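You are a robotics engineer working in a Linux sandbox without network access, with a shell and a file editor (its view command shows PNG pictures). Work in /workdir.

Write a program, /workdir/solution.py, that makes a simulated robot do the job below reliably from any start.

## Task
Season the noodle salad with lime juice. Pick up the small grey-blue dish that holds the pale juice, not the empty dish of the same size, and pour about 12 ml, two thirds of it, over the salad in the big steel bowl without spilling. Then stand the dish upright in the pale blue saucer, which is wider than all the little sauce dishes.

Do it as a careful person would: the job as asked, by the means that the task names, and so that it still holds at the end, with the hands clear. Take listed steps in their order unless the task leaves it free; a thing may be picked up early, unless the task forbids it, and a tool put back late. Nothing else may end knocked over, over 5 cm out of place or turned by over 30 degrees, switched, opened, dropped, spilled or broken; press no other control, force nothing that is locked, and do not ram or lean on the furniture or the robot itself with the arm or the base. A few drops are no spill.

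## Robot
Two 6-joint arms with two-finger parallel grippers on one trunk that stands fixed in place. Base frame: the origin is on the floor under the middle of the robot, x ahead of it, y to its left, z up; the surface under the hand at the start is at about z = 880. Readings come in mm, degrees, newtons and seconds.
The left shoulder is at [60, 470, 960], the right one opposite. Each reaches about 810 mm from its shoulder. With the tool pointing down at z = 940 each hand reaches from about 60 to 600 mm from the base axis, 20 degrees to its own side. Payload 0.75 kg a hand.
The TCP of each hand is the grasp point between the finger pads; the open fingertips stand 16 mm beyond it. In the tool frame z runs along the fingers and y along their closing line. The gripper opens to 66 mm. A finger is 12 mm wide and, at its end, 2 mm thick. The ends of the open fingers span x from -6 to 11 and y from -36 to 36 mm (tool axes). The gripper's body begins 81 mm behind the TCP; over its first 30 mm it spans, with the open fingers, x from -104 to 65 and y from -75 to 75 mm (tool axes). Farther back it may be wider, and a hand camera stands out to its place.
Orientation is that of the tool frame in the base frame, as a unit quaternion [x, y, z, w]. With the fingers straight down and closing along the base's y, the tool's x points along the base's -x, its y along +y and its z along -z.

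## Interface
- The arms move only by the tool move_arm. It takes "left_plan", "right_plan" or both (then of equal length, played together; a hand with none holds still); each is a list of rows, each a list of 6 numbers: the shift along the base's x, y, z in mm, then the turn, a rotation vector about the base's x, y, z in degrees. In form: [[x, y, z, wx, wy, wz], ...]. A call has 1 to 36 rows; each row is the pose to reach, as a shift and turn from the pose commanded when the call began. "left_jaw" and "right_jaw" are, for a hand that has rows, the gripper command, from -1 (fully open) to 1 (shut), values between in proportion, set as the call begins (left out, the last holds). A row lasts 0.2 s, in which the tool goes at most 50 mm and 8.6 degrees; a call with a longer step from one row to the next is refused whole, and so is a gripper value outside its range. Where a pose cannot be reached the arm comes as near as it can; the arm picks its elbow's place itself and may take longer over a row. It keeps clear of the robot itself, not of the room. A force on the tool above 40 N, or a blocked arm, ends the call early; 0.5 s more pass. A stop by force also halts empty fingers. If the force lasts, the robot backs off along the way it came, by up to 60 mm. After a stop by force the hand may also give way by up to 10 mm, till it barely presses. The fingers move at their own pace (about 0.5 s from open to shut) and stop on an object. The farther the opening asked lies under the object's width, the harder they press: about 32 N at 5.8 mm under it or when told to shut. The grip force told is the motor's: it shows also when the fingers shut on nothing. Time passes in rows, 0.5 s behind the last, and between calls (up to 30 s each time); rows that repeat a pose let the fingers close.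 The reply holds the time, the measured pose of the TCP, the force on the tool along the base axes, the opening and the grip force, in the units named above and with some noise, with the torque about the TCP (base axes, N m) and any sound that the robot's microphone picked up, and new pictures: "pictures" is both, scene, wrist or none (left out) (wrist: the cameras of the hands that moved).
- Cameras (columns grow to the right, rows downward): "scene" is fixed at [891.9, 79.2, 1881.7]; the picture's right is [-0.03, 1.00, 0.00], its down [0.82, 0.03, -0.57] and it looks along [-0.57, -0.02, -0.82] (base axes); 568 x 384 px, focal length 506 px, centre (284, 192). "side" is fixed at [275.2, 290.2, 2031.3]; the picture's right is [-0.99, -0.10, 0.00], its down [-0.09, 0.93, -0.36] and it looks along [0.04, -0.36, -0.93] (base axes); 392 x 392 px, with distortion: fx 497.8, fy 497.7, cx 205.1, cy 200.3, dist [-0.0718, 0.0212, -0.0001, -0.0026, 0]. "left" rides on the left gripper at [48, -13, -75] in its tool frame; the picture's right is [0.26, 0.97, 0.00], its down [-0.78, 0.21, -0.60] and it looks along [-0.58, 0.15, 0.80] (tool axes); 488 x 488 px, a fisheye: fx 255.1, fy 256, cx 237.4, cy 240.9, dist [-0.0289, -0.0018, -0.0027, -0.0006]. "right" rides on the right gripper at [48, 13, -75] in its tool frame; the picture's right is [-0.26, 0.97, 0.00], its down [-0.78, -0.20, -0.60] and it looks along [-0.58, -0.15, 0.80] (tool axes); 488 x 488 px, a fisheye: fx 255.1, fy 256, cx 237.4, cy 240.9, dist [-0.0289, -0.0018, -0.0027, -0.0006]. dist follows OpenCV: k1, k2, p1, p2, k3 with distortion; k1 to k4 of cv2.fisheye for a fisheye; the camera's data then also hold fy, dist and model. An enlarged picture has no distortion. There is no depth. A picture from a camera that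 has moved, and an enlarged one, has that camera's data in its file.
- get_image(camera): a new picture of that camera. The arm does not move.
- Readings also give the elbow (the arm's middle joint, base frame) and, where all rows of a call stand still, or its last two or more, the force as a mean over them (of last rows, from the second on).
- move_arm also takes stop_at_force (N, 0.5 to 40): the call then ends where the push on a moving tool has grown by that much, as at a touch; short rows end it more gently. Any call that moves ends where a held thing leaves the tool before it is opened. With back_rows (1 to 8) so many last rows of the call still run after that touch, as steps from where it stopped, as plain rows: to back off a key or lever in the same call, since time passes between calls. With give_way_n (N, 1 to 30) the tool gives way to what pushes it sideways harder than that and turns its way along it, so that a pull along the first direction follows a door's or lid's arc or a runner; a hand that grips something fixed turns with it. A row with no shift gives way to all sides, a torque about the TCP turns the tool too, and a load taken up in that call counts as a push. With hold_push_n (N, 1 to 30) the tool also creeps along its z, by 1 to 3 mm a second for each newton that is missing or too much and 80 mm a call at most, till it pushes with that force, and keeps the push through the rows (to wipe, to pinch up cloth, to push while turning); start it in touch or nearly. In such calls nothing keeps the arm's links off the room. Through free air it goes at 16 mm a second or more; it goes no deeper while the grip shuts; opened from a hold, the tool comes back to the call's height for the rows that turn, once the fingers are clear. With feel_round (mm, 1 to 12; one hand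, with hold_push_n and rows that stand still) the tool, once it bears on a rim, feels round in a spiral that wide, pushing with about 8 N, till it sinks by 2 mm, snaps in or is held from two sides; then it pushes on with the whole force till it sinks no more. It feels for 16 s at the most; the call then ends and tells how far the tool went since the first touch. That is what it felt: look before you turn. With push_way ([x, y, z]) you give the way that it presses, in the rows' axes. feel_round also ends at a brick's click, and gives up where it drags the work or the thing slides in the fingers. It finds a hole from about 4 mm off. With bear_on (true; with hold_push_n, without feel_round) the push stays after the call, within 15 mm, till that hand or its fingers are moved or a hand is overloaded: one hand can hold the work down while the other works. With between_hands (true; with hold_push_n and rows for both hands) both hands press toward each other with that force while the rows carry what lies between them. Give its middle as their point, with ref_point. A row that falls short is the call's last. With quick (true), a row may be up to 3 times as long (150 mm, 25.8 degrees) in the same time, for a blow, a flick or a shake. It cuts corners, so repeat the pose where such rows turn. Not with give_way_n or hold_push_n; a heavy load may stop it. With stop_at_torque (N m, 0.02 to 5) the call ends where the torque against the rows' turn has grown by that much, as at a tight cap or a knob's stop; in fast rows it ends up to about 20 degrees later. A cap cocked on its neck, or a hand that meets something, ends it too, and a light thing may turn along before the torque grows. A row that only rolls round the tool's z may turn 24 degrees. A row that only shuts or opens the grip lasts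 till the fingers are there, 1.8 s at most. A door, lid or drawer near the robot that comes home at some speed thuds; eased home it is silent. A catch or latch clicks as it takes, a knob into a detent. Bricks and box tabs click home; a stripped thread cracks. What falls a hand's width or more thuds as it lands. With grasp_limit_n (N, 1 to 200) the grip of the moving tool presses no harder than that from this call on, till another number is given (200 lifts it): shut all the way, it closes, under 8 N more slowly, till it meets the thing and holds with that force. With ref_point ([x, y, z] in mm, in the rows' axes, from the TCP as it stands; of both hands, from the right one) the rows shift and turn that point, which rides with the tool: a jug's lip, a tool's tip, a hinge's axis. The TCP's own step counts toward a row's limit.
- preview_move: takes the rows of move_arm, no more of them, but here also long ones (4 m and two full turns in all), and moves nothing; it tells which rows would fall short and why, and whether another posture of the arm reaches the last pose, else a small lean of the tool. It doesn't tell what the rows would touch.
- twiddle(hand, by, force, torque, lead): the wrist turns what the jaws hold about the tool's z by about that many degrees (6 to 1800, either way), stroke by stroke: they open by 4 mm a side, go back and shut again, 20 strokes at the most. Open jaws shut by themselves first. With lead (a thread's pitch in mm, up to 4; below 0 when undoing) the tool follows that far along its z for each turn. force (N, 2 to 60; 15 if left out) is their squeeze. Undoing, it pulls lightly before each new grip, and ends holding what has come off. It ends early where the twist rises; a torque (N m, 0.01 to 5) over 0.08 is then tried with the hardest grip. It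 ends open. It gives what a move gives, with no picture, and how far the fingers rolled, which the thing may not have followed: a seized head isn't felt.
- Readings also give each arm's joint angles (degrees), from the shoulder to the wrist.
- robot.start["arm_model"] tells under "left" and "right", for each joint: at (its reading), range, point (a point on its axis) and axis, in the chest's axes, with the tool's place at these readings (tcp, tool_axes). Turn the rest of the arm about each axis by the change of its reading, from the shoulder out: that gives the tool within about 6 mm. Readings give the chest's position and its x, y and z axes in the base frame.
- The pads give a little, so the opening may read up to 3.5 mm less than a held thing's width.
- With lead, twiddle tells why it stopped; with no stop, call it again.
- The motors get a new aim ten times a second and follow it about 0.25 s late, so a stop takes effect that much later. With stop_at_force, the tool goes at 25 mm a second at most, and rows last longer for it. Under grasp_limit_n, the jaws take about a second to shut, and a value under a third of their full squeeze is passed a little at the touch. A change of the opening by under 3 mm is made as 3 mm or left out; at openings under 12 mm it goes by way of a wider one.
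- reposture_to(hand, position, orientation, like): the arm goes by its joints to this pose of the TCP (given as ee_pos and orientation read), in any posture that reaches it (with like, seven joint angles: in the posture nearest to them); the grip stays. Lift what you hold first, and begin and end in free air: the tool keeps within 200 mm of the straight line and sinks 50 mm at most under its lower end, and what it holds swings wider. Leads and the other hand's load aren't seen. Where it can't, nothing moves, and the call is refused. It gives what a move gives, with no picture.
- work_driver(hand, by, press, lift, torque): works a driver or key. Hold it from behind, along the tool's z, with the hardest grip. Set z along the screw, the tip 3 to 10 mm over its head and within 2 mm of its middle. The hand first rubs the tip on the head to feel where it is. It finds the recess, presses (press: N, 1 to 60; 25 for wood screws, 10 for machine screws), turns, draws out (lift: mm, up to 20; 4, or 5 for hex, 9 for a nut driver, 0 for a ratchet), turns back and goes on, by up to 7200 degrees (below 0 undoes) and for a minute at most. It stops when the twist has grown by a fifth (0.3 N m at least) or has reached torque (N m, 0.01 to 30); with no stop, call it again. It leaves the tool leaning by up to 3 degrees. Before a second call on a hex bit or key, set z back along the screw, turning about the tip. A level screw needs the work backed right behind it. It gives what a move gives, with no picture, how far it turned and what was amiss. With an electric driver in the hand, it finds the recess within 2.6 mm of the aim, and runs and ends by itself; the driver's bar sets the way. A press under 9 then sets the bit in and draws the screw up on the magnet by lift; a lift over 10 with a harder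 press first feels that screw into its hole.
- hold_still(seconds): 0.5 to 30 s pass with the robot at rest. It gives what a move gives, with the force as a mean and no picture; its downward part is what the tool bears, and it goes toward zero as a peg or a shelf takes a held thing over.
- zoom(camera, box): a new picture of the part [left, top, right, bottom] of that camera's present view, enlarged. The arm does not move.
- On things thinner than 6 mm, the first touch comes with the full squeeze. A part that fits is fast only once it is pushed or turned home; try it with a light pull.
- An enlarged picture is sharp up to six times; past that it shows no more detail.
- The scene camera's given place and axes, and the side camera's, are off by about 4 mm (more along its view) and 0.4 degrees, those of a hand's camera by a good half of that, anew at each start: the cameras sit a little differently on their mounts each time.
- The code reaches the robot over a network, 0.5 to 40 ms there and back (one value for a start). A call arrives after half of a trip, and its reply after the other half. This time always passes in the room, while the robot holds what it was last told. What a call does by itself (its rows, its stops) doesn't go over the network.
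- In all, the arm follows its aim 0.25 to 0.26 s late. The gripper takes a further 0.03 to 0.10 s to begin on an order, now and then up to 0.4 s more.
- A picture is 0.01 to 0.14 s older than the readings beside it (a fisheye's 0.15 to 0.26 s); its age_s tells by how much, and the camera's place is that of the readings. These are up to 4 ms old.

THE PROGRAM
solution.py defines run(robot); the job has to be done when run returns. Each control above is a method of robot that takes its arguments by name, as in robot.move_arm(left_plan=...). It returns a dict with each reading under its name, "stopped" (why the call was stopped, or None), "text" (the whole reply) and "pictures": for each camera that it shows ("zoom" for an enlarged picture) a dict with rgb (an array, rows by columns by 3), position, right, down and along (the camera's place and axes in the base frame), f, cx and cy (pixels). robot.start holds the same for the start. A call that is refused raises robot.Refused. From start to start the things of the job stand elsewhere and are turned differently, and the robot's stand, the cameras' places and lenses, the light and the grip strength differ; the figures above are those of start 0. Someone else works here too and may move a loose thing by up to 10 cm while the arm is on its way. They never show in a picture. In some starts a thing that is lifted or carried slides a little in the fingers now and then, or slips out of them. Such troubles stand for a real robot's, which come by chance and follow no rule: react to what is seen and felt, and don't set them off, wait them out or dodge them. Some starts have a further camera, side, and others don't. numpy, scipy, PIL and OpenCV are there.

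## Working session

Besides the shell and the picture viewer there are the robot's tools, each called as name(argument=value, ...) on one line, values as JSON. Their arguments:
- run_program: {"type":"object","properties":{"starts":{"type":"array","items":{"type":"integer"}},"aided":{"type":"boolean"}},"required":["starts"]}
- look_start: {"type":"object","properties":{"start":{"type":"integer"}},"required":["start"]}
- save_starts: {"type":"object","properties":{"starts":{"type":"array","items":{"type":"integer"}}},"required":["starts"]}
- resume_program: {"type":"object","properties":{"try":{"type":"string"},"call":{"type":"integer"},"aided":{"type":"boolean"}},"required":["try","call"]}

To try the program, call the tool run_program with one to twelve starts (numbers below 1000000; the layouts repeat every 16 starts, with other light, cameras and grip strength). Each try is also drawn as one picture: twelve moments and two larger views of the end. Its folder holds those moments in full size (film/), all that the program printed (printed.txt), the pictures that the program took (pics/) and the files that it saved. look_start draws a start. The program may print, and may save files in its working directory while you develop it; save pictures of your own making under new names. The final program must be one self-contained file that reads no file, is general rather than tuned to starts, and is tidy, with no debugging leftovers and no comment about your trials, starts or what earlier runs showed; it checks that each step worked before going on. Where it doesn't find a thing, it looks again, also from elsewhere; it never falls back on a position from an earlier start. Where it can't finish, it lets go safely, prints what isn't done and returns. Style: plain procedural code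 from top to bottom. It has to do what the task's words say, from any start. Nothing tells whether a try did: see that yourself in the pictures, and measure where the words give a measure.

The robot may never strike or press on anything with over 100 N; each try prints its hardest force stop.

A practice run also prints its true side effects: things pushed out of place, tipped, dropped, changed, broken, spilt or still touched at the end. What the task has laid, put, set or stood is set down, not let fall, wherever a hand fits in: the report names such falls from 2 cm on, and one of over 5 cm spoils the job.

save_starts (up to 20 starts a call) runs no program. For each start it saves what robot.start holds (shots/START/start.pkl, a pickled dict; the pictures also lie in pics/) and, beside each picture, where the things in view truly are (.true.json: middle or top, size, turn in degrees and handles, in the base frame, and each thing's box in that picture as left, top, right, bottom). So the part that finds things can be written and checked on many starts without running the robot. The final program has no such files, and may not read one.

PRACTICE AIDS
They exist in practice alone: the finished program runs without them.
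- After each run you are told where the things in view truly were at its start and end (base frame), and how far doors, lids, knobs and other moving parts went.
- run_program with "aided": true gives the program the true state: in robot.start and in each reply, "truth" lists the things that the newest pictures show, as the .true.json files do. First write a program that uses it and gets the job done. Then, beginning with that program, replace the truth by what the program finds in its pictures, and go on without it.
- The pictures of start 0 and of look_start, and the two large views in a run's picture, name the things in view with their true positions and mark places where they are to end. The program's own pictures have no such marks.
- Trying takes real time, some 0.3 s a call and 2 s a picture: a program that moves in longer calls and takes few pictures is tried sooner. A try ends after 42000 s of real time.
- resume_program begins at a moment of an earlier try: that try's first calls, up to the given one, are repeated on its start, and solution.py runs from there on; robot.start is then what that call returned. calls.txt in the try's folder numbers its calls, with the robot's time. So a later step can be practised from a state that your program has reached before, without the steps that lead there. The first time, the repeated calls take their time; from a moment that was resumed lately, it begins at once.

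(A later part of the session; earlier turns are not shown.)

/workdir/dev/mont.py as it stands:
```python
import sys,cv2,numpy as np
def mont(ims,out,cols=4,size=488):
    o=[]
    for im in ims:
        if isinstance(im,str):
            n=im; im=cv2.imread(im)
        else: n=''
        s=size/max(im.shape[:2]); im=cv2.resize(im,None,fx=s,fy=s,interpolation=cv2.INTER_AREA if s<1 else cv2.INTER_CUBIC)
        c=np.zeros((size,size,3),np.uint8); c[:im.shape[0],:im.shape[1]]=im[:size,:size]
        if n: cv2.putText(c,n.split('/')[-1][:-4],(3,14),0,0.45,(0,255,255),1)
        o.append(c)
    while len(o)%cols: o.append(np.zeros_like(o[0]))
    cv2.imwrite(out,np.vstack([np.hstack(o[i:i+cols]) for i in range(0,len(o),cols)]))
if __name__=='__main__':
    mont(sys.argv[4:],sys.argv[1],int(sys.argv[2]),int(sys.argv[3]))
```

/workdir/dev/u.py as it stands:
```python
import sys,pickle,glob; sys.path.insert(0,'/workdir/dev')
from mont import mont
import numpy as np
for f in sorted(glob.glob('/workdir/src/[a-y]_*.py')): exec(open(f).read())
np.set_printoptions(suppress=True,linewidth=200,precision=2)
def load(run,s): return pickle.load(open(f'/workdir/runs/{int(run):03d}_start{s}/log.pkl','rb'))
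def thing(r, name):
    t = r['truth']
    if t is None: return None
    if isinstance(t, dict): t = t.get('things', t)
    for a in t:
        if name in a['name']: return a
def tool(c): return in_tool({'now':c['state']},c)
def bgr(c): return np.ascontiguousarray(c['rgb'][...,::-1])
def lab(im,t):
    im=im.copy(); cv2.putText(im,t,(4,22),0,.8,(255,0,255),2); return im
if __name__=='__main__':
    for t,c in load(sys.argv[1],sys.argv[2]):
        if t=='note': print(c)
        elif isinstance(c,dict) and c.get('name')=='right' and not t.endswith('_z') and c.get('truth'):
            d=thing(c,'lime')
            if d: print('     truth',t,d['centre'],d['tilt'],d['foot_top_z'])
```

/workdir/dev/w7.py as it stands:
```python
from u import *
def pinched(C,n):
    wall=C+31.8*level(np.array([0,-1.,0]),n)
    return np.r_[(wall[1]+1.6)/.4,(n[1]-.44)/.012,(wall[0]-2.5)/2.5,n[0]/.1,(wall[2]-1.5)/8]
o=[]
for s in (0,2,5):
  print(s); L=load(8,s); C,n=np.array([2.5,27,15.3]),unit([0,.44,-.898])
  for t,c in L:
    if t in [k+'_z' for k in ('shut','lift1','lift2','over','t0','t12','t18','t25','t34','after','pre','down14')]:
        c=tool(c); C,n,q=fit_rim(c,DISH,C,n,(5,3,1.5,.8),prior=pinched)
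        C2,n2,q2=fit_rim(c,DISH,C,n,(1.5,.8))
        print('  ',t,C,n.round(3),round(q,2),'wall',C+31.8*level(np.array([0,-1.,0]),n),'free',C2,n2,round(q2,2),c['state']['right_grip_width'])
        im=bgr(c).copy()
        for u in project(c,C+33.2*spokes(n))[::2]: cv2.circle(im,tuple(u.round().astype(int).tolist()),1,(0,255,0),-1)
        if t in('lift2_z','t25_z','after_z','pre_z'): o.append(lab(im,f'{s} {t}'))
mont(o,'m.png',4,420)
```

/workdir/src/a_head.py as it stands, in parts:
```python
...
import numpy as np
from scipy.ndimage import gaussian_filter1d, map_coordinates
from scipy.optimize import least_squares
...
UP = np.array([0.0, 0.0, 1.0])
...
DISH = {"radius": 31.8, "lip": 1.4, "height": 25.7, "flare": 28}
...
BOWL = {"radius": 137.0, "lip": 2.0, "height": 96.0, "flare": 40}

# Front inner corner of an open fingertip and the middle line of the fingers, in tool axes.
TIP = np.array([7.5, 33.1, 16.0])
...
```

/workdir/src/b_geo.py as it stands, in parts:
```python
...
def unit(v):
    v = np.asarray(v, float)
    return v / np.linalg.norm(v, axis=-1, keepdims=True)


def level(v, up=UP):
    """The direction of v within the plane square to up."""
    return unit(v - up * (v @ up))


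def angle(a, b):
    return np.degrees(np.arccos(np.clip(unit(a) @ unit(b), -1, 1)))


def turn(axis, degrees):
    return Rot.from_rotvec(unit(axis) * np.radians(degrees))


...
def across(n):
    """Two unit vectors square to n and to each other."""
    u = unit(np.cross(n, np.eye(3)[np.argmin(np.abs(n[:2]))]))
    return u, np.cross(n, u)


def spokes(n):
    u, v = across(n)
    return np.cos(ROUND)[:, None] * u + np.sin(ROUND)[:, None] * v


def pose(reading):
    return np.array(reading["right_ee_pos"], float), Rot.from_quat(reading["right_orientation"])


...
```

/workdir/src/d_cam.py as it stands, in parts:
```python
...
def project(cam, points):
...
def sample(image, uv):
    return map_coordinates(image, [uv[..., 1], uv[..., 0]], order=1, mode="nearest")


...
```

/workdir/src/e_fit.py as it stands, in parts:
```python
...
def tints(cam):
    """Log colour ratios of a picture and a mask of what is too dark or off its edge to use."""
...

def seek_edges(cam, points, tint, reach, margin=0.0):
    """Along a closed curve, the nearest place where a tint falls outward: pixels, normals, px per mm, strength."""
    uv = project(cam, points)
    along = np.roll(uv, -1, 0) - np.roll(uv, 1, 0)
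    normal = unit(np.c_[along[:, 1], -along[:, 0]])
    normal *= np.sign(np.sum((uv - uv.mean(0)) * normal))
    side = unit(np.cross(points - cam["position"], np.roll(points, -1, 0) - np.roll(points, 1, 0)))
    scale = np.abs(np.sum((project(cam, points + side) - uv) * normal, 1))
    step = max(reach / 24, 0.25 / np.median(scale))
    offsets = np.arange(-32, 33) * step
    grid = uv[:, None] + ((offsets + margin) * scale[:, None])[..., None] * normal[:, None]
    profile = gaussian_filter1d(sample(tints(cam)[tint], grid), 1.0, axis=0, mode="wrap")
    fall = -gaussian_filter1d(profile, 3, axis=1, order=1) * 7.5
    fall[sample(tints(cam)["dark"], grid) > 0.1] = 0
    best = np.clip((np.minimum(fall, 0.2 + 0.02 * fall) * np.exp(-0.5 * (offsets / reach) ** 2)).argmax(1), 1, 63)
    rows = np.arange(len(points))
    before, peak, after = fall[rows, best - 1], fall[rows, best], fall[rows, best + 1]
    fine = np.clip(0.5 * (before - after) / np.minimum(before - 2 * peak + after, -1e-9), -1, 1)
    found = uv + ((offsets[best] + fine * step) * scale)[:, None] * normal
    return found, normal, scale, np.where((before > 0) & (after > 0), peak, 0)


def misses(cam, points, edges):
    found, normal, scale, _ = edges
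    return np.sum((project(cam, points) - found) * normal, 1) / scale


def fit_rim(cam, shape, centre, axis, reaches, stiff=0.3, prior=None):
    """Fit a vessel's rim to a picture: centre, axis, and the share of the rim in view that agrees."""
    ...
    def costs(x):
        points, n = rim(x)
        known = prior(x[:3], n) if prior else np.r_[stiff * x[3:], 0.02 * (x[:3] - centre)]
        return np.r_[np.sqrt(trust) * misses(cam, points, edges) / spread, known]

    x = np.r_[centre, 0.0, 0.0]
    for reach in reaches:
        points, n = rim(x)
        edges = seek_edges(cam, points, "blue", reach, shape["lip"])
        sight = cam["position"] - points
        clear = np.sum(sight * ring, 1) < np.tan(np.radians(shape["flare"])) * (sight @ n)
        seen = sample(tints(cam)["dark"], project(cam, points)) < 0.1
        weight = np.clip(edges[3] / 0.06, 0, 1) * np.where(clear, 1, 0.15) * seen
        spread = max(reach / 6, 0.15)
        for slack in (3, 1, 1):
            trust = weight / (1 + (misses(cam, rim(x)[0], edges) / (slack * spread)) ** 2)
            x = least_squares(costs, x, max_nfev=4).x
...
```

View /workdir/dev/m.png

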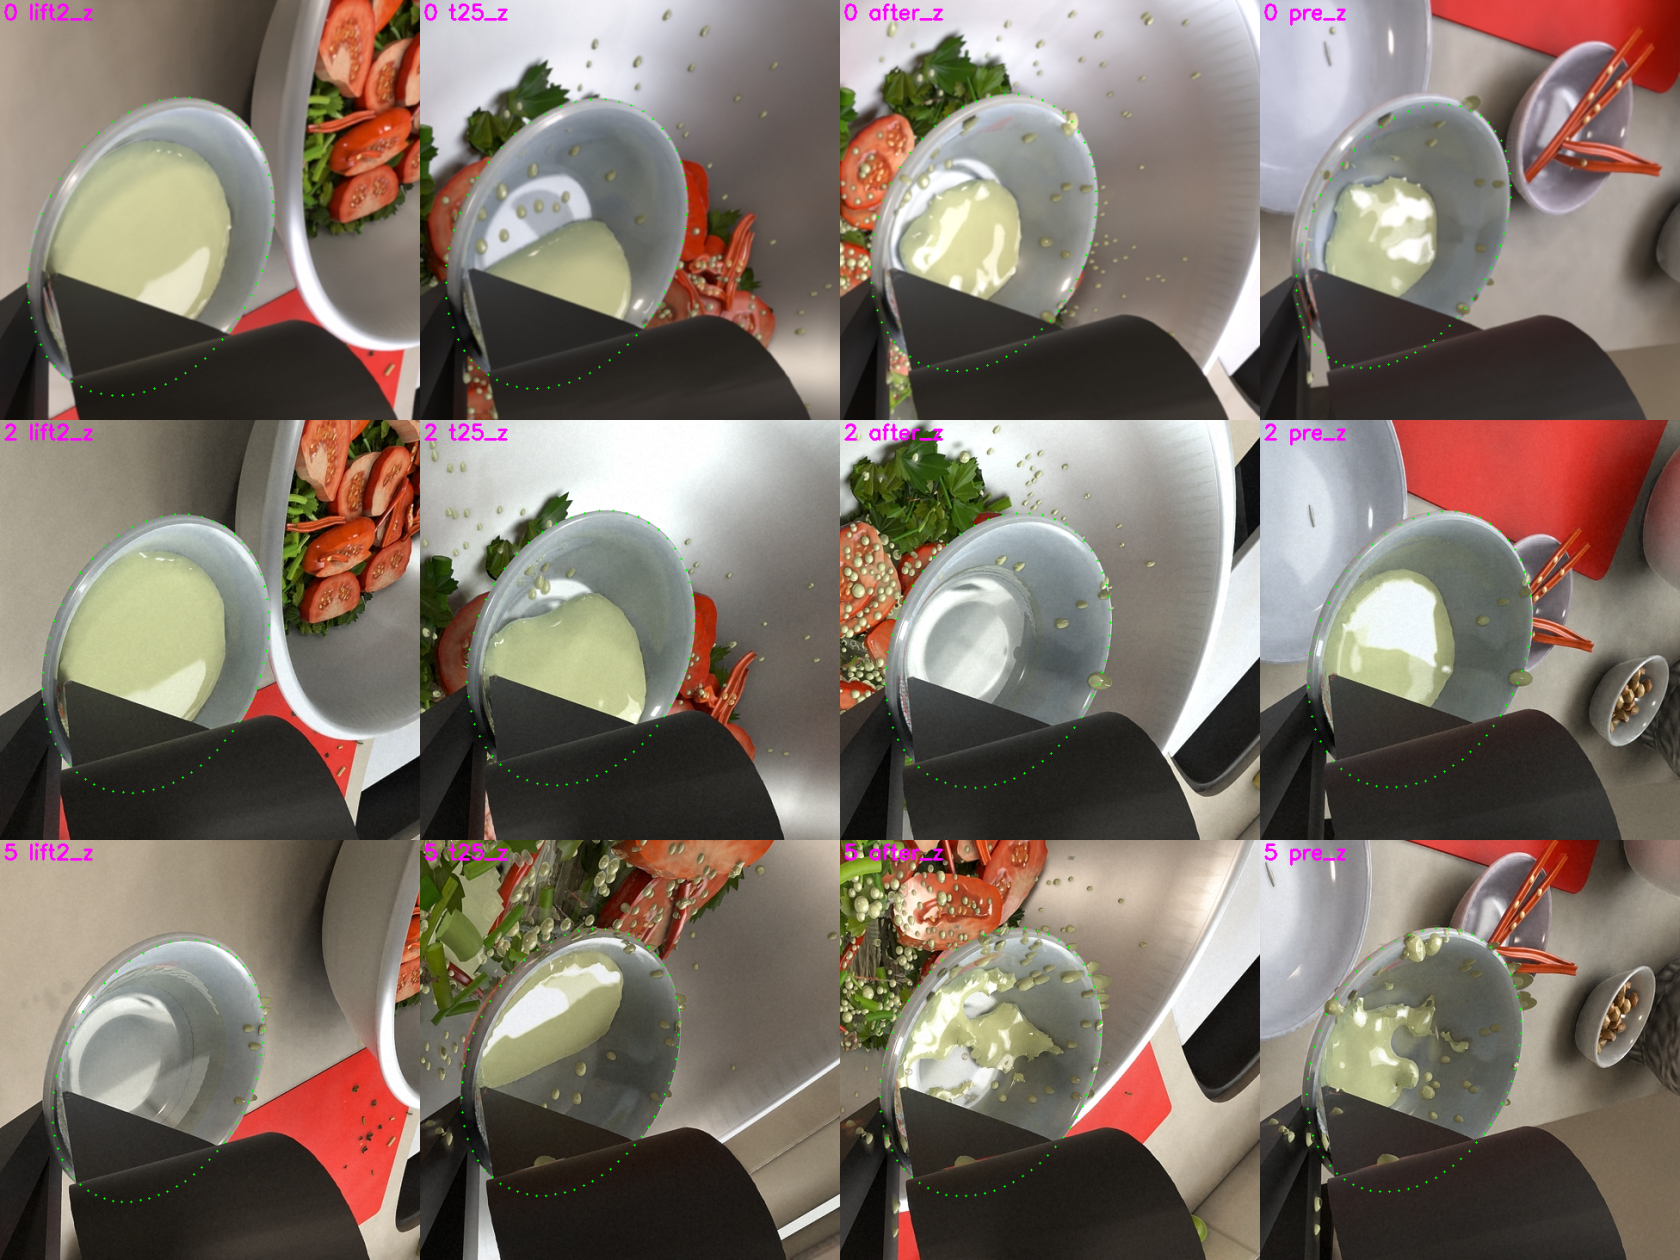

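```bash
cd /workdir/dev
cat > w8.py <<'E'
from u import *
exec(open('w7.py').read().split('o=[]')[0].split('\n',1)[1])
from w4 import rect
o=[]
for s,t in ((0,'t34_z'),(0,'t28_z'),(2,'t34_z')):
    c=tool(dict(load(8,s))[t]); C,n=(np.array([2.6,27,15.]),unit([0,.435,-.9])) if s==0 else (np.array([2.5,27.2,16.5]),unit([.01,.44,-.898]))
    sp=spokes(n); p=np.array([19.,20.]); f=lambda p:C-n*p[1]+p[0]*sp
    for reach in (3,2,1,.6):
        P=f(p); e=seek_edges(c,P,'light',reach); w=np.clip(e[3]/.15,0,1)*(sp[:,0]>-.1)*(sp[:,1]>-.75)
        r=least_squares(lambda p:w*misses(c,f(p),e),p,loss='cauchy',f_scale=.15); p=r.x
    print(s,t,p,np.sum((w>.5)&(abs(r.fun)<.3)))
    im=bgr(c).copy()
    for u in project(c,f(p))[::2]: cv2.circle(im,tuple(u.round().astype(int).tolist()),1,(0,255,0),-1)
    o.append(im)
mont(o,'m.png',3,640)
E
python3 w8.py
```

```text
0 t34_z [19.79 19.44] 12
0 t28_z [17.37 15.19] 37
2 t34_z [18.23 15.22] 31
```

View /workdir/dev/m.png

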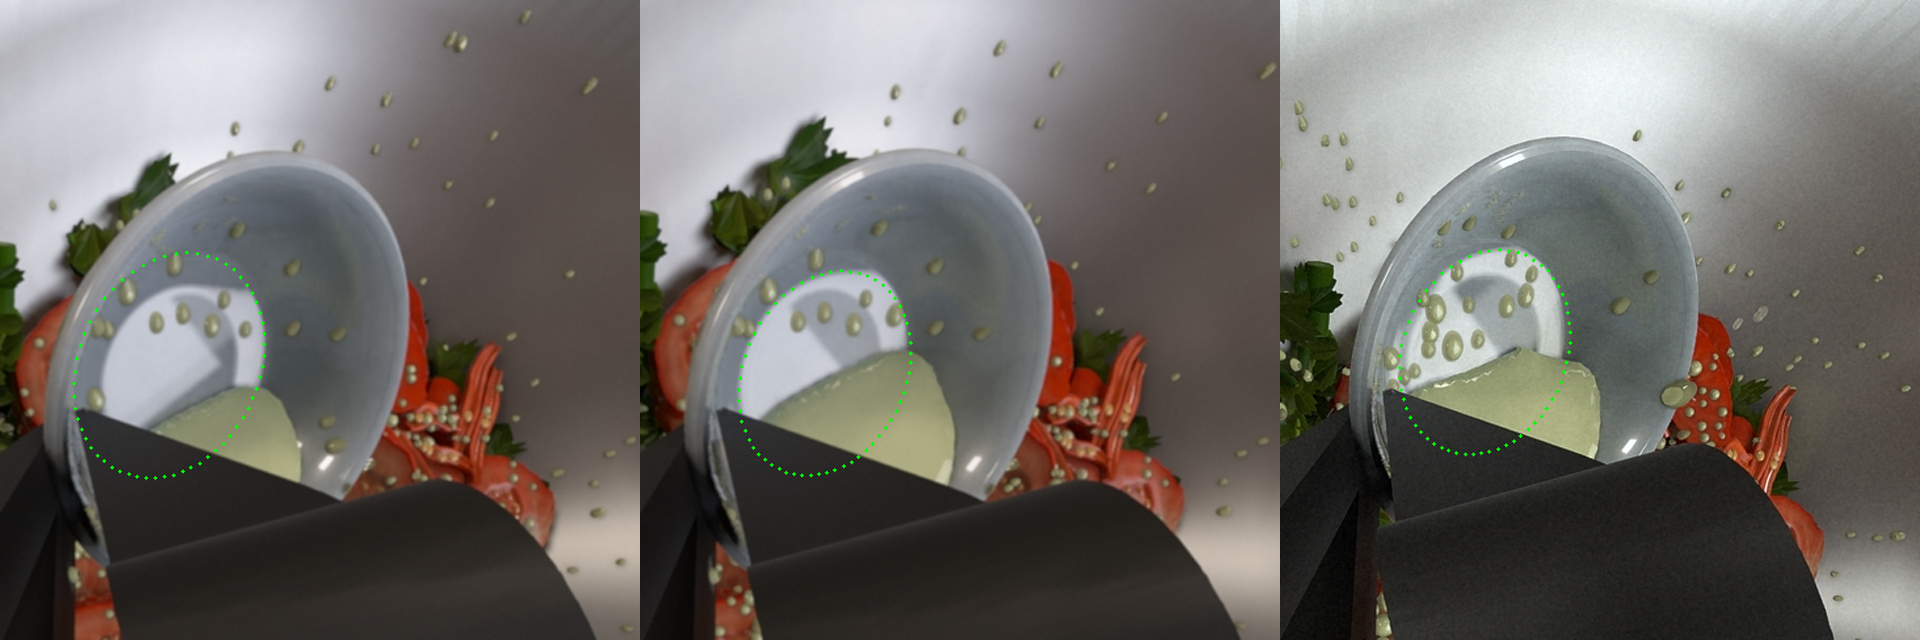

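```bash
cd /workdir/dev; cat > w9.py <<'E'
from u import *
exec(open('w7.py').read().split('o=[]')[0].split('\n',1)[1])
def free_juice(c,C,n,p=(26.,8.5),reaches=(3,2,1,.6)):
    p=np.array(p); sp=spokes(n)
    for reach in reaches:
        f=lambda p:C-n*p[1]+p[0]*sp
        P=f(p); e=seek_edges(c,P,'green',reach); v=c['position']-P; top=P+v*(p[1]/(v@n))[:,None]
        w=(np.linalg.norm(top-C,axis=1)<29.3)*np.clip(e[3]/.02,0,1)
        s=least_squares(lambda p:w*misses(c,f(p),e),p,loss='cauchy',f_scale=.15); p=s.x
    return p,np.sum((w>.5)&(abs(s.fun)<.3))
if __name__=='__main__':
  L=dict(load(8,2)); o=[]
  for t,C,n in (('after_z',[2.5,27.15,16.4],[.01,.44,-.898]),('t0_z',[2.5,27.15,16.4],[.01,.44,-.898]),('down7_z',[2.5,27.15,16.4],[.01,.44,-.898]),('after_s',[368.04,72.15,1027.28],UP),('t0_s',[366,72,990],UP),('end_s',[612,-211,910],UP)):
    c=L[t]; C=np.array(C,float); n=unit(n)
    if t[-1]=='z': c=tool(c); q=0
    else: C,n,q=fit_rim(c,DISH,C,n,(6,3,1.5,.8),stiff=.3)
    p,k=free_juice(c,C,n,(23,16),(1.5,1,.6)); print(t,C,n,q,p,k)
    im=bgr(c).copy(); im=np.clip((im.astype(float)-130)*1.8+130,0,255).astype(np.uint8)
    for u in np.r_[project(c,C-n*p[1]+p[0]*spokes(n))[::3],project(c,C+33.2*spokes(n))[::3]]: cv2.circle(im,tuple(u.round().astype(int).tolist()),1,(0,0,255),-1)
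    o.append(lab(im,t))
  mont(o,'m.png',3,560)
E
python3 w9.py
```

```text
after_z [ 2.5  27.15 16.4 ] [ 0.01  0.44 -0.9 ] 0 [23.02 15.29] 55
t0_z [ 2.5  27.15 16.4 ] [ 0.01  0.44 -0.9 ] 0 [22.91 14.92] 49
down7_z [ 2.5  27.15 16.4 ] [ 0.01  0.44 -0.9 ] 0 [22.56 15.87] 60
after_s [ 370.24   73.66 1034.72] [-0.07 -0.04  1.  ] 0.819047619047619 [23.05 10.  ] 95
t0_s [369.8   73.16 999.16] [-0.04 -0.01  1.  ] 0.6923076923076923 [23.14 11.71] 85
end_s [ 618.24 -240.19  833.4 ] [0.08 0.04 1.  ] 0.4583333333333333 [22.85 14.83] 31
```

View /workdir/dev/m.png

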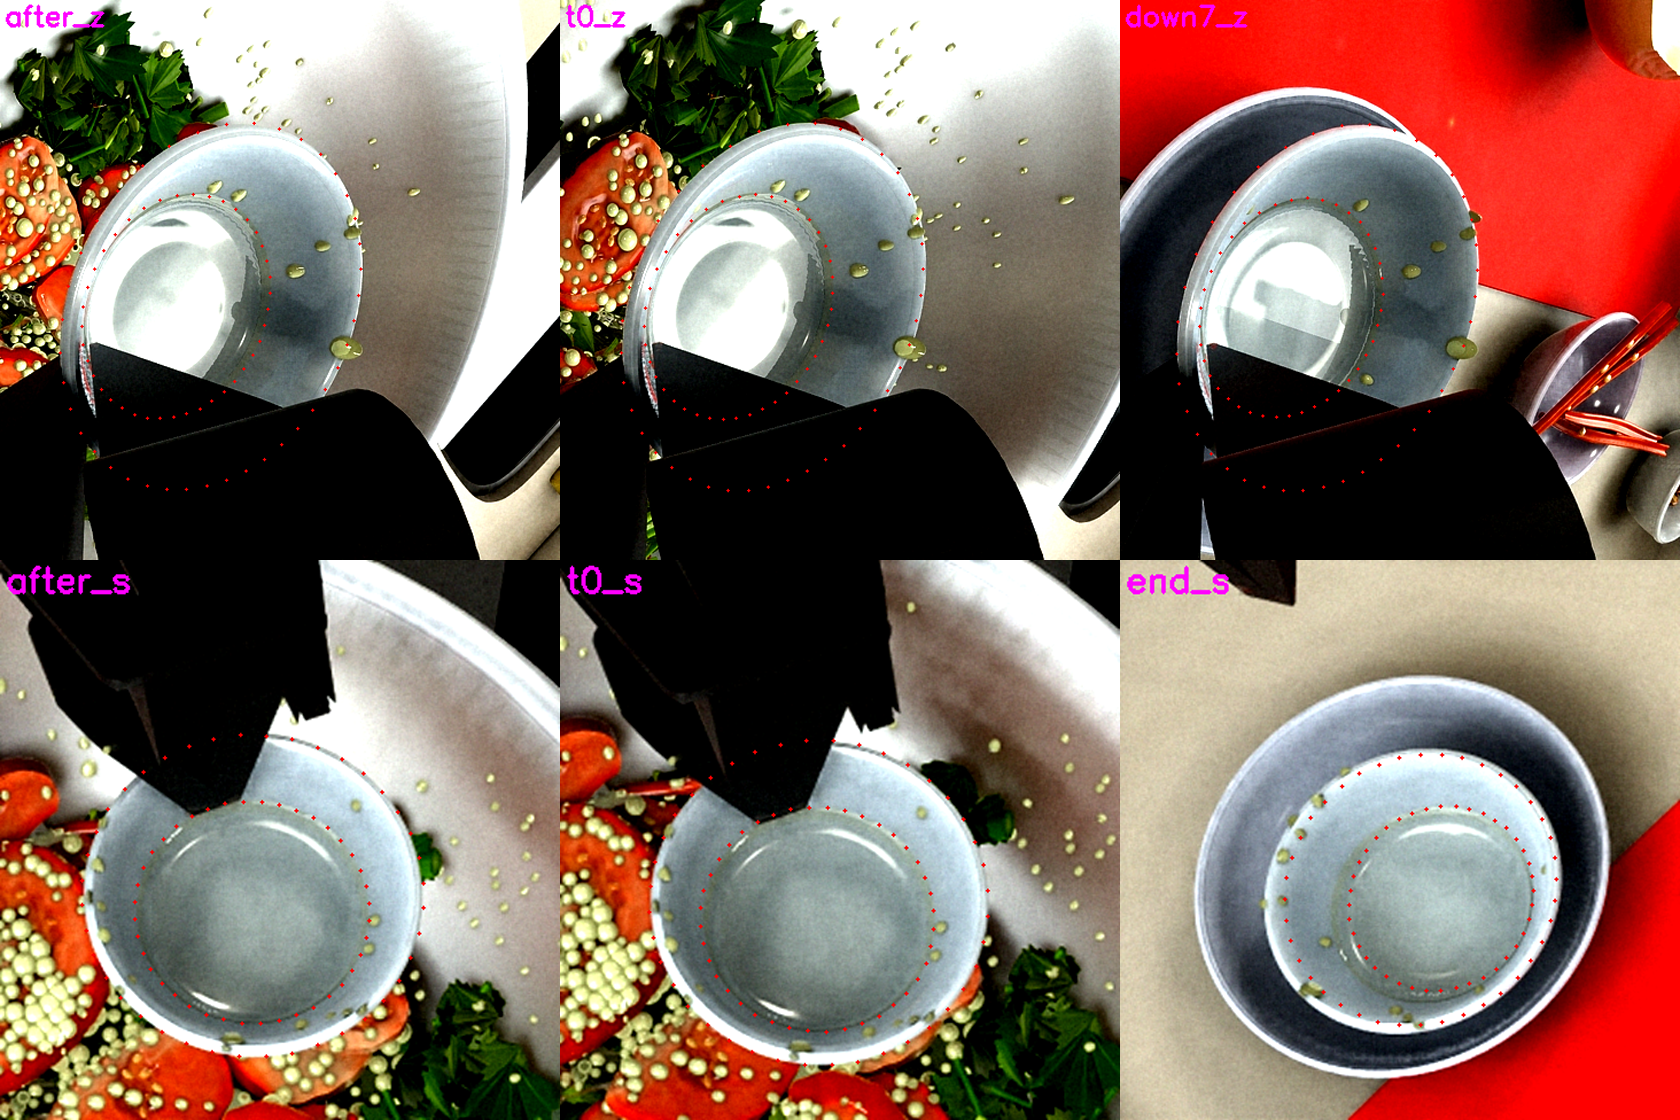

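```bash
cd /workdir/src
cat > f_juice.py <<'E'
# ---------------------------------------------------------------- juice

def dish_inside(centre, axis):
    """An even grid of points on the dish's inner face, and the area each covers seen along the axis."""
    grain = 0.35
    x, y = np.meshgrid(*[np.arange(-31, 31, grain)] * 2)
    keep = np.hypot(x, y) < INSIDE_RADIUS[-1]
    x, y = x[keep], y[keep]
    u, v = across(axis)
    depth = np.interp(np.hypot(x, y), INSIDE_RADIUS, INSIDE_DEPTH)
    return centre + np.outer(x, u) + np.outer(y, v) - np.outer(depth, axis), grain ** 2


def measure_juice(cam, centre, axis):
    """The volume under the juice's edge on the dish's inner face, and how clearly that edge shows."""
    points, area = dish_inside(centre, axis)
    sight = cam["position"] - points
    at_rim = points + sight * (((centre - points) @ axis) / (sight @ axis))[:, None]
    uv = project(cam, points)
    seen = (np.linalg.norm(at_rim - centre, axis=1) < INSIDE_RADIUS[-1] - 1) & (sample(tints(cam)["dark"], uv) < 0.1)
    if seen.sum() < 2000:
        return 0.0, 0.0
    heights, green = points[seen, 2], sample(tints(cam)["green"], uv[seen])
    marks = np.arange(*np.percentile(heights, [2, 98]), 0.1)
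    near = np.exp(-0.5 * ((heights - marks[:, None]) / 0.9) ** 2)
    below, above = near * (heights < marks[:, None]), near * (heights >= marks[:, None])
    step = below @ green / (below.sum(1) + 10) - above @ green / (above.sum(1) + 10)
    surface = marks[step.argmax()]
    return np.maximum(surface - points[:, 2], 0).sum() * area / axis[2] / 1000, step.max()


E
cd ../dev; cat > w10.py <<'E'
from u import *
import u as U
U.INSIDE_RADIUS=INSIDE_RADIUS=[0,19,21.2,23.1,26.7,30.2]; U.INSIDE_DEPTH=[19.6,19.4,18.4,15.4,7.7,0]
exec(open('w7.py').read().split('o=[]')[0].split('\n',1)[1])
def skewed(c,E):
    p,R=pose(c['state']); d=dict(c); d['position']=p+E.apply(c['position']-p)
    for k in('right','down','along'): d[k]=E.apply(c[k])
    return d,p,E*R
def righting(n): return turn(np.cross(n,UP),angle(n,UP))
for s in (0,2):
  print(s); L=load(8,s); B=np.array(thing(L[0][1],'steel')['centre'])+[0,0,47]; C,n=B,UP; Ct,nt=np.array([2.5,27,15.3]),unit([0,.44,-.898])
  for t,c in L:
    if t=='near_z':
        D,m,q=fit_rim(c,DISH,np.array([336.1,-214.3,896.5] if s==0 else [403,-141,917.5]),UP,(6,3,1.5,.8)); E=righting(m); d,p,R=skewed(c,E)
        print('  near',np.round(measure_juice(d,p+E.apply(D-p),UP),2))
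    if t in('over','t0','t12','t18','t22','t25','t28','t31','t34','after'):
        C,n,q=fit_rim(c,BOWL,C,n,(14,10,6,3,2,1.2) if t=='over' else (6,3,2,1.2)); last=t; tr=thing(c,'lime')['tilt']
    if t in [k+'_z' for k in ('over','t0','t12','t18','t22','t25','t28','t31','t34','after')]:
        Ct,nt,q=fit_rim(tool(c),DISH,Ct,nt,(5,3,1.5,.8),prior=pinched)
        d,p,R=skewed(c,righting(n)); t0=__import__('time').time()
        print('  ',t,tr,round(angle(R.apply(nt),UP),1),np.round(measure_juice(d,p+R.apply(Ct),R.apply(nt)),2),round(__import__('time').time()-t0,2))
E
python3 w10.py
```

```text
0
  near [20.86  0.05]
  near [20.86  0.05]
   over_z 7 7.2 [19.16  0.08] 0.06
   t0_z 7 7.3 [19.68  0.09] 0.04
   t12_z 18 16.8 [18.77  0.05] 0.07
   t18_z 24 23.9 [10.35  0.14] 0.05
   t22_z 28 28.5 [6.77 0.14] 0.06
   t25_z 31 31.2 [6.06 0.15] 0.05
   t28_z 34 34.7 [5.56 0.16] 0.06
   t31_z 37 38.2 [4.03 0.16] 0.06
   t34_z 40 40.5 [3.31 0.16] 0.07
   t0_z 8 7.1 [2.12 0.11] 0.04
   after_z 8 7.3 [0.71 0.12] 0.04
2
  near [21.32  0.05]
  near [21.31  0.05]
   over_z 3 3.2 [21.19  0.05] 0.03
   t0_z 3 3.0 [20.46  0.06] 0.03
   t12_z 11 10.0 [18.43  0.08] 0.03
   t18_z 17 17.3 [19.84  0.08] 0.08
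   t22_z 21 20.2 [12.02  0.1 ] 0.04
   t25_z 24 23.2 [9.73 0.11] 0.04
   t28_z 27 26.3 [8.17 0.16] 0.04
   t31_z 30 29.8 [6.14 0.16] 0.05
   t34_z 33 33.6 [5.05 0.15] 0.04
   t0_z 2 3.9 [8.83 0.02] 0.03
   after_z 2 3.1 [8.3  0.03] 0.03
```

```bash
cd /workdir/dev
cat > w11.py <<'E'
from u import *
# unwrap silhouette profiles
rows=[]
for s,t,Z in ((2,'lift1_z',16.6),(2,'t12_z',16.6),(2,'t34_z',16.6),(2,'pre_z',16.6),(2,'down14_z',16.6),(0,'t25_z',15.1),(0,'pre_z',21.4),(5,'lift2_z',15.7),(5,'pre_z',15.7)):
    c=tool(dict(load(8,s))[t]); n=unit([0,.44,-.898]); C=np.array([2.5,27.1,Z])
    u_,v_=across(n); a=np.linspace(0,2*np.pi,900); P=C+31.8*(np.cos(a)[:,None]*u_+np.sin(a)[:,None]*v_)
    side=unit(np.cross(P-c['position'],np.gradient(P,axis=0))); side*=np.sign(np.sum(side*(P-C)))
    X=P[None]+np.arange(-5,6,.06)[:,None,None]*side[None]
    uv=project(c,X.reshape(-1,3)).reshape(-1,900,2).astype(np.float32)
    im=cv2.remap(bgr(c),uv[...,0],uv[...,1],cv2.INTER_CUBIC); b=cv2.remap(tints(c)['blue'],uv[...,0],uv[...,1],cv2.INTER_LINEAR)
    b=np.repeat(np.clip(128+b*450,0,255).astype(np.uint8)[...,None],3,2); im=np.hstack([im,b]); im[107,::12]=(0,255,0)
    rows.append(lab(im,f'{s} {t}'))
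cv2.imwrite('m.png',np.vstack(rows))
E
python3 w11.py
```

```text
(no output)
```

View /workdir/dev/m.png

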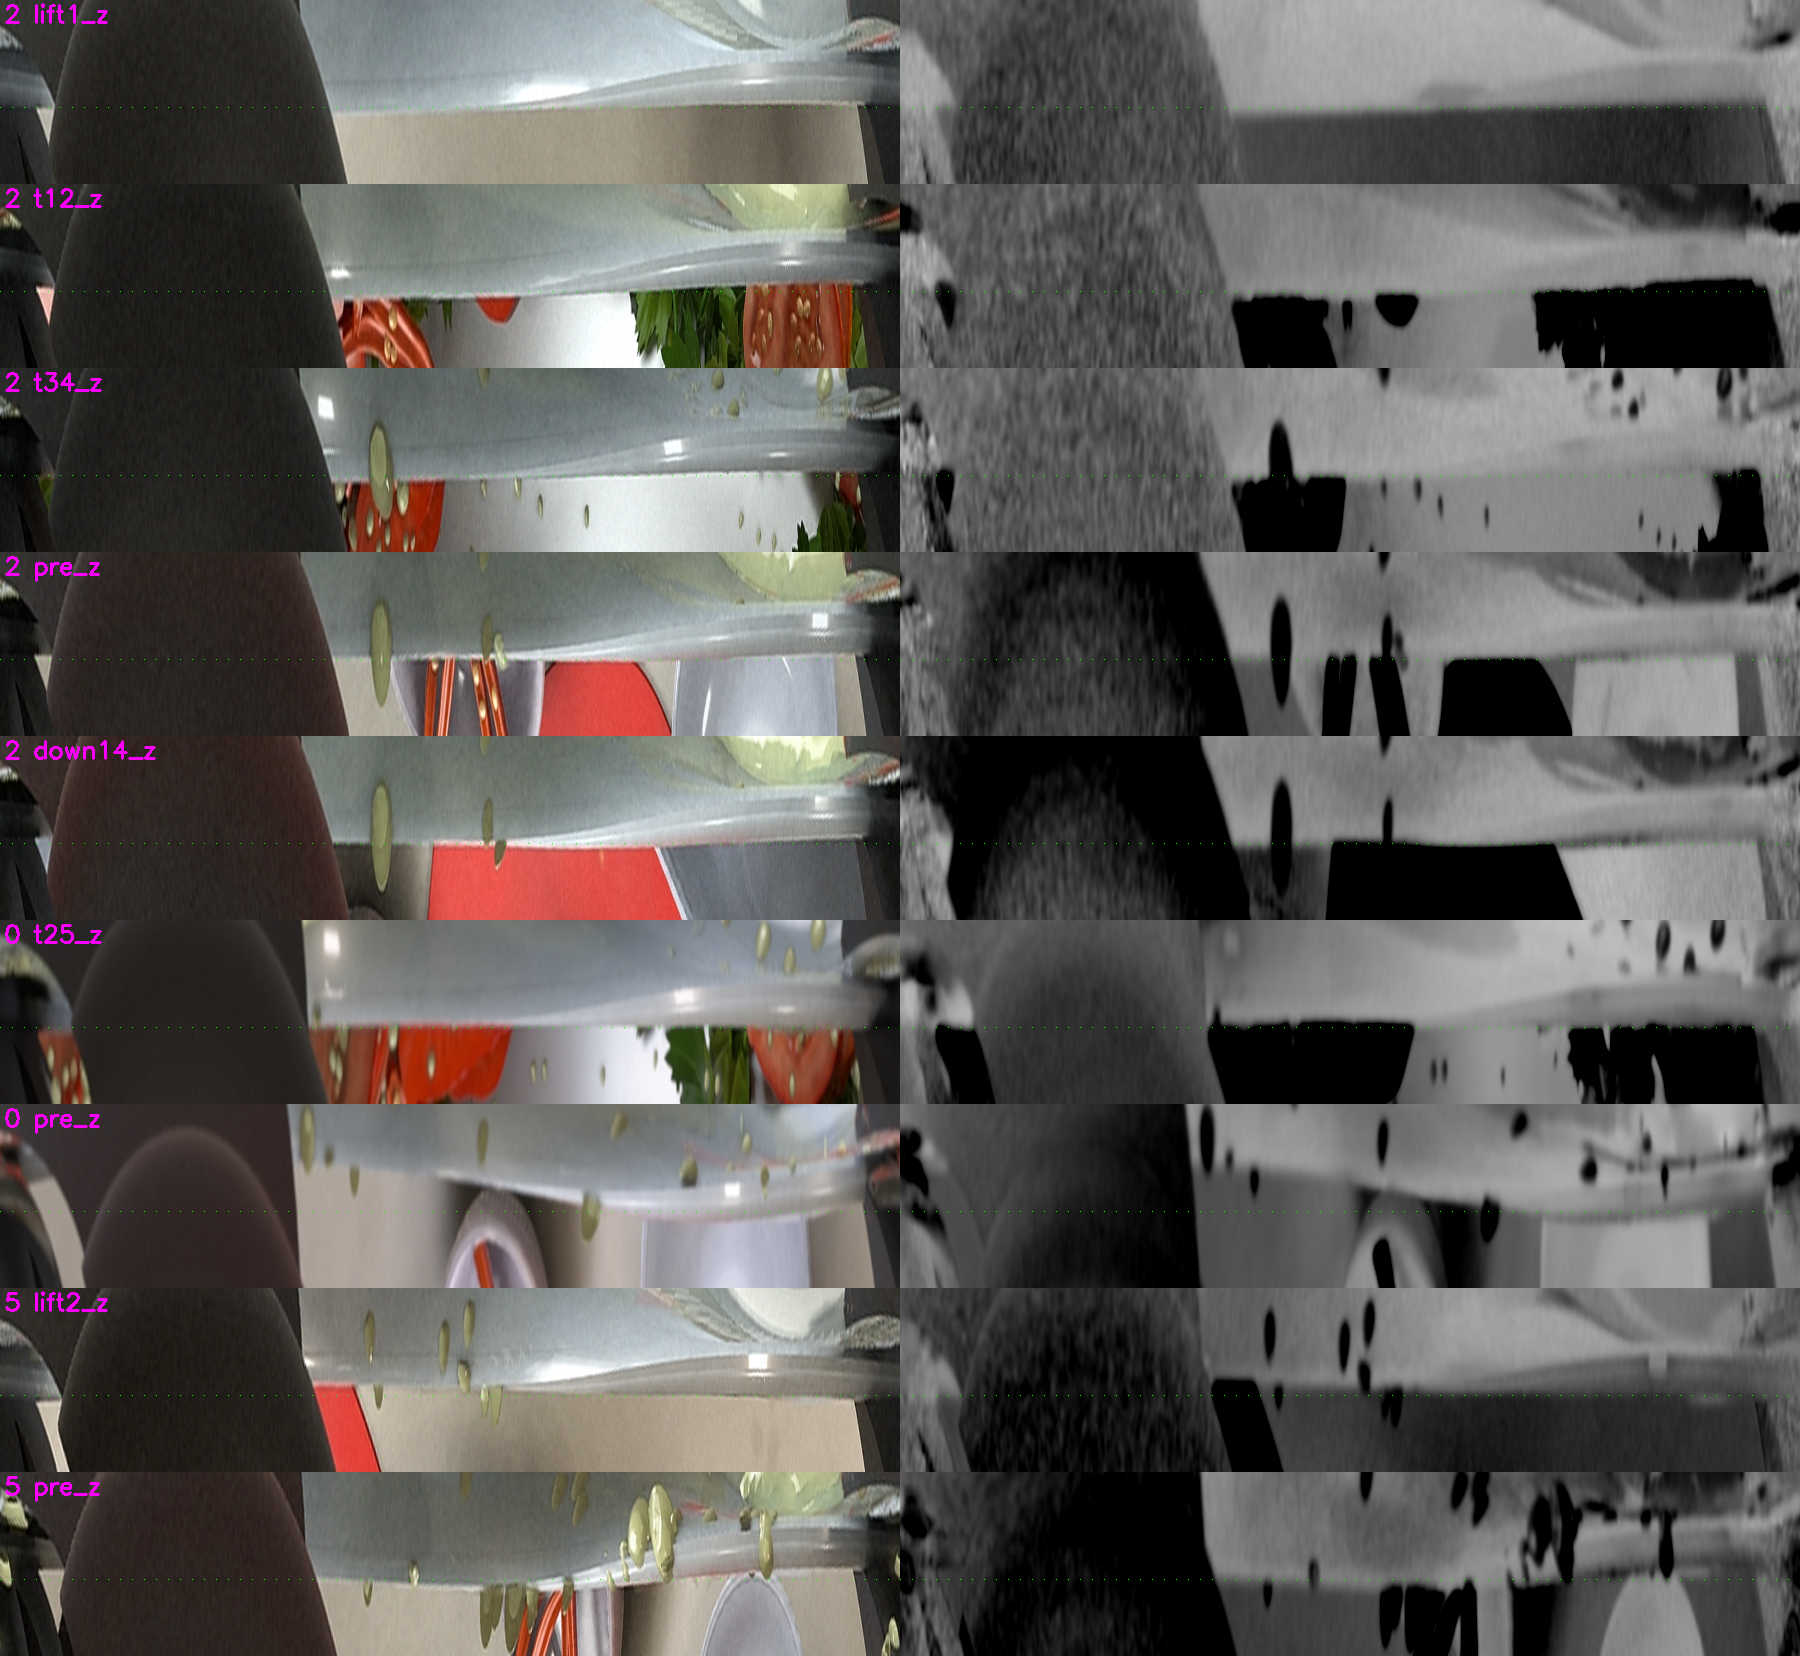

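```bash
cd /workdir/src; python3 - <<'E'
s=open('e_fit.py').read()
a=s.index('def seek_edges'); b=s.index('def misses')
s=s[:a]+'''def seek_edges(cam, points, reach, margin):
    """Round a rim, the nearest edges where blue ends or brightness jumps: pixels, normals, px per mm, strength."""
    uv = project(cam, points)
    along = np.roll(uv, -1, 0) - np.roll(uv, 1, 0)
    normal = unit(np.c_[along[:, 1], -along[:, 0]])
    normal *= np.sign(np.sum((uv - uv.mean(0)) * normal))
    side = unit(np.cross(points - cam["position"], np.roll(points, -1, 0) - np.roll(points, 1, 0)))
    scale = np.abs(np.sum((project(cam, points + side) - uv) * normal, 1)) + 1e-6
    step = max(reach / 24, 0.25 / np.median(scale))
    offsets = np.arange(-32, 33) * step
    grid = uv[:, None] + ((offsets + margin) * scale[:, None])[..., None] * normal[:, None]
    blue, light = (7.5 * gaussian_filter(sample(tints(cam)[name], grid), (0.7, 3), (0, 1), mode=("wrap", "nearest"))
                   for name in ("blue", "light"))
    edge = np.maximum(-blue, 0) + LW * np.abs(light)
    inner = np.roll(sample(tints(cam)["dark"], grid), SH, axis=1)
    edge[inner > 0.1] = 0
    best = np.clip((np.minimum(edge, 0.2 + 0.02 * edge) * np.exp(-0.5 * (offsets / reach) ** 2)).argmax(1), 1, 63)
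    rows = np.arange(len(points))
    before, peak, after = edge[rows, best - 1], edge[rows, best], edge[rows, best + 1]
    fine = np.clip(0.5 * (before - after) / np.minimum(before - 2 * peak + after, -1e-9), -1, 1)
    found = uv + ((offsets[best] + fine * step) * scale)[:, None] * normal
    return found, normal, scale, np.where((before > 0) & (after > 0), peak, 0)


'''+s[b:]
s=s.replace('seek_edges(cam, points, "blue", reach, shape["lip"])','seek_edges(cam, points, reach, shape["lip"])')
open('e_fit.py','w').write(s)
s=open('a_head.py').read().replace('gaussian_filter1d, map','gaussian_filter, map').replace('''# Front inner''','''# The dish's inner face: depth under the rim at each radius.
INSIDE_RADIUS = [0, 19, 21.2, 23.1, 26.7, 30.2]
INSIDE_DEPTH = [19.6, 19.4, 18.4, 15.4, 7.7, 0]

# Front inner''')
open('a_head.py','w').write(s)
E
cd ../dev; cat > w12.py <<'E'
from u import *
import u as U
exec(open('w7.py').read().split('o=[]')[0].split('\n',1)[1])
def pinched(C,n):
    wall=C+31.8*level(np.array([0,-1.,0]),n)
    return np.r_[(wall[1]+1.5)/.2,(n[1]-.44)/.005,(wall[0]-2.5)/.5,n[0]/.015,(wall[2]-1.5)/8]
LL={s:load(8,s) for s in (0,2,5)}
for U.LW,U.SH in ((0,0),(.2,0),(.4,0),(.8,0)):
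  print(U.LW,U.SH)
  for s in (0,2,5):
    L=LL[s]; C,n=np.array([2.5,27,15.3]),unit([0,.44,-.898]); zs=[]; qs=[];ns=[]
    for t,c in L:
      if t in [k+'_z' for k in ('shut','lift1','lift2','over','t0','t12','t18','t22','t25','t28','t31','t34','after','pre','down14')]:
        c=tool(c); C,n,q=fit_rim(c,DISH,C,n,(5,3,1.5,.8),prior=pinched); zs.append(C[2]); qs.append(q); ns.append(np.degrees(n[0]))
    print('  z',np.round(zs,1)); print('  n',np.round(ns,1)); print('  q',np.round(qs,2))
E
python3 w12.py
```

```text
0 0
  z [13.2 15.6 15.1 14.9 15.2 14.7 14.8 14.1 14.4 14.4 14.8 14.7 21.3 21.5 27.2 14.1]
  n [-1.   0.1  0.2  0.2 -0.5  0.  -0.2 -0.1 -0.  -0.2  0.1  0.  -0.4 -0.2 -1.2 -4.3]
  q [0.91 0.87 0.81 0.83 0.71 0.73 0.68 0.7  0.71 0.69 0.65 0.74 0.86 0.68 0.76 0.68]
  z [16.7 16.8 16.8 16.1 16.8 16.  16.7 16.1 16.3 16.1 16.2 15.2 16.3 16.4 16.6 17.3]
  n [ 0.5  0.4  0.6  0.2  0.8  0.5  0.3  0.2  0.2  0.5  0.1 -0.3  0.5  0.5 -1.2 -1.1]
  q [0.86 0.86 0.78 0.82 0.85 0.58 0.69 0.8  0.83 0.73 0.74 0.62 0.79 0.84 0.69 0.82]
  z [12.9 13.3 16.4 16.6 16.2 16.5 17.  16.3 16.5 16.9 17.1 16.9 15.6 15.6 16.  17.8]
  n [ 0.3 -0.2 -2.9 -0.1 -0.5 -0.1 -0.2 -0.4 -0.5  0.1 -0.1 -0.5 -0.8 -0.2 -1.5 -0.2]
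  q [0.89 0.95 0.69 0.76 0.87 0.79 0.78 0.75 0.7  0.64 0.58 0.56 0.85 0.8  0.66 0.82]
0.2 0
  z [13.2 15.5 14.9 15.  15.1 14.7 14.8 14.3 14.5 14.3 14.8 14.7 21.2 21.5 27.1 14.7]
  n [-1.1 -0.   0.1  0.2 -0.5 -0.  -0.2 -0.1 -0.1 -0.   0.1  0.1 -0.4 -0.2 -1.2 -2.7]
  q [0.91 0.92 0.79 0.83 0.71 0.73 0.68 0.74 0.75 0.8  0.8  0.84 0.85 0.73 0.84 0.79]
  z [16.6 16.4 16.6 16.2 16.9 15.9 16.7 16.1 16.3 16.2 16.3 15.4 16.2 16.4 16.5 15.4]
  n [ 0.4  0.2  0.6  0.2  0.7  0.6  0.3  0.2  0.2  0.4  0.2  0.4  0.5  0.4 -1.3 -1.6]
  q [0.87 0.87 0.88 0.82 0.85 0.65 0.71 0.8  0.83 0.72 0.75 0.83 0.82 0.85 0.78 0.79]
  z [13.  13.6 16.1 16.5 16.  17.1 17.4 16.4 16.6 16.3 16.7 17.2 15.6 15.6 15.2 17.6]
  n [ 0.1 -0.3 -2.8 -0.2 -0.5 -0.4 -0.5 -1.  -0.8 -0.6 -0.4 -1.1 -0.7 -0.2 -1.8 -0.7]
  q [0.89 0.95 0.73 0.78 0.87 0.86 0.88 0.88 0.83 0.79 0.73 0.57 0.85 0.81 0.78 0.84]
0.4 0
  z [13.2 15.4 14.9 15.1 15.1 14.5 14.8 14.3 14.5 14.4 14.7 14.7 21.  21.5 27.2 15.2]
  n [-1.1 -0.1 -0.   0.2 -0.5 -0.1 -0.2 -0.1 -0.1  0.1  0.   0.1 -0.3 -0.2 -1.1 -1.9]
  q [0.91 0.94 0.81 0.83 0.71 0.73 0.69 0.79 0.77 0.8  0.82 0.84 0.84 0.76 0.85 0.7 ]
  z [16.6 16.4 16.6 16.1 17.  16.  16.7 16.  16.3 16.2 16.4 15.4 16.2 16.4 16.6 15.6]
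  n [ 0.3  0.2  0.6  0.2  0.7  0.5  0.3  0.2  0.2  0.3  0.3  0.3  0.5  0.4 -1.2 -1.3]
  q [0.87 0.87 0.88 0.82 0.85 0.67 0.68 0.79 0.82 0.72 0.72 0.81 0.85 0.88 0.86 0.79]
  z [12.9 13.4 16.5 16.5 15.9 17.  17.1 16.3 16.6 16.3 16.6 16.8 15.6 15.7 15.1 17.5]
  n [ 0.  -0.3 -2.  -0.2 -0.5 -0.5 -0.6 -1.1 -0.8 -0.5 -0.4 -0.  -0.7 -0.2 -1.8 -0.7]
  q [0.89 0.91 0.7  0.78 0.87 0.86 0.86 0.88 0.86 0.86 0.78 0.76 0.86 0.82 0.88 0.85]
0.8 0
  z [13.2 15.4 14.8 15.  15.1 14.6 14.8 14.3 14.5 14.4 14.7 14.7 19.2 21.5 26.6 16.6]
  n [-1.2 -0.2 -0.1  0.1 -0.4 -0.1 -0.1 -0.1 -0.1 -0.   0.1  0.   1.8 -0.2 -1.3 -0.7]
  q [0.91 0.94 0.82 0.83 0.71 0.72 0.68 0.8  0.77 0.81 0.81 0.85 0.65 0.8  0.84 0.8 ]
  z [16.7 16.4 16.7 16.1 17.  16.  16.7 16.1 16.3 16.2 16.4 15.4 16.2 16.3 16.7 16.4]
  n [ 0.2  0.1  0.7  0.2  0.6  0.5  0.3  0.2  0.1  0.3  0.2  0.3  0.4  0.3 -1.1 -0.4]
  q [0.87 0.88 0.86 0.76 0.85 0.67 0.71 0.78 0.81 0.72 0.72 0.77 0.84 0.85 0.89 0.76]
  z [12.9 13.6 16.9 16.4 15.9 17.  17.3 16.4 16.5 16.3 16.6 16.7 15.4 16.  16.  16.1]
  n [ 0.1  0.2  0.6 -0.2 -0.4 -0.6 -0.5 -1.  -0.7 -0.5 -0.4 -0.1 -0.7 -0.  -1.  -0.9]
  q [0.91 0.87 0.87 0.77 0.85 0.85 0.86 0.9  0.86 0.88 0.78 0.81 0.85 0.84 0.85 0.63]
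```

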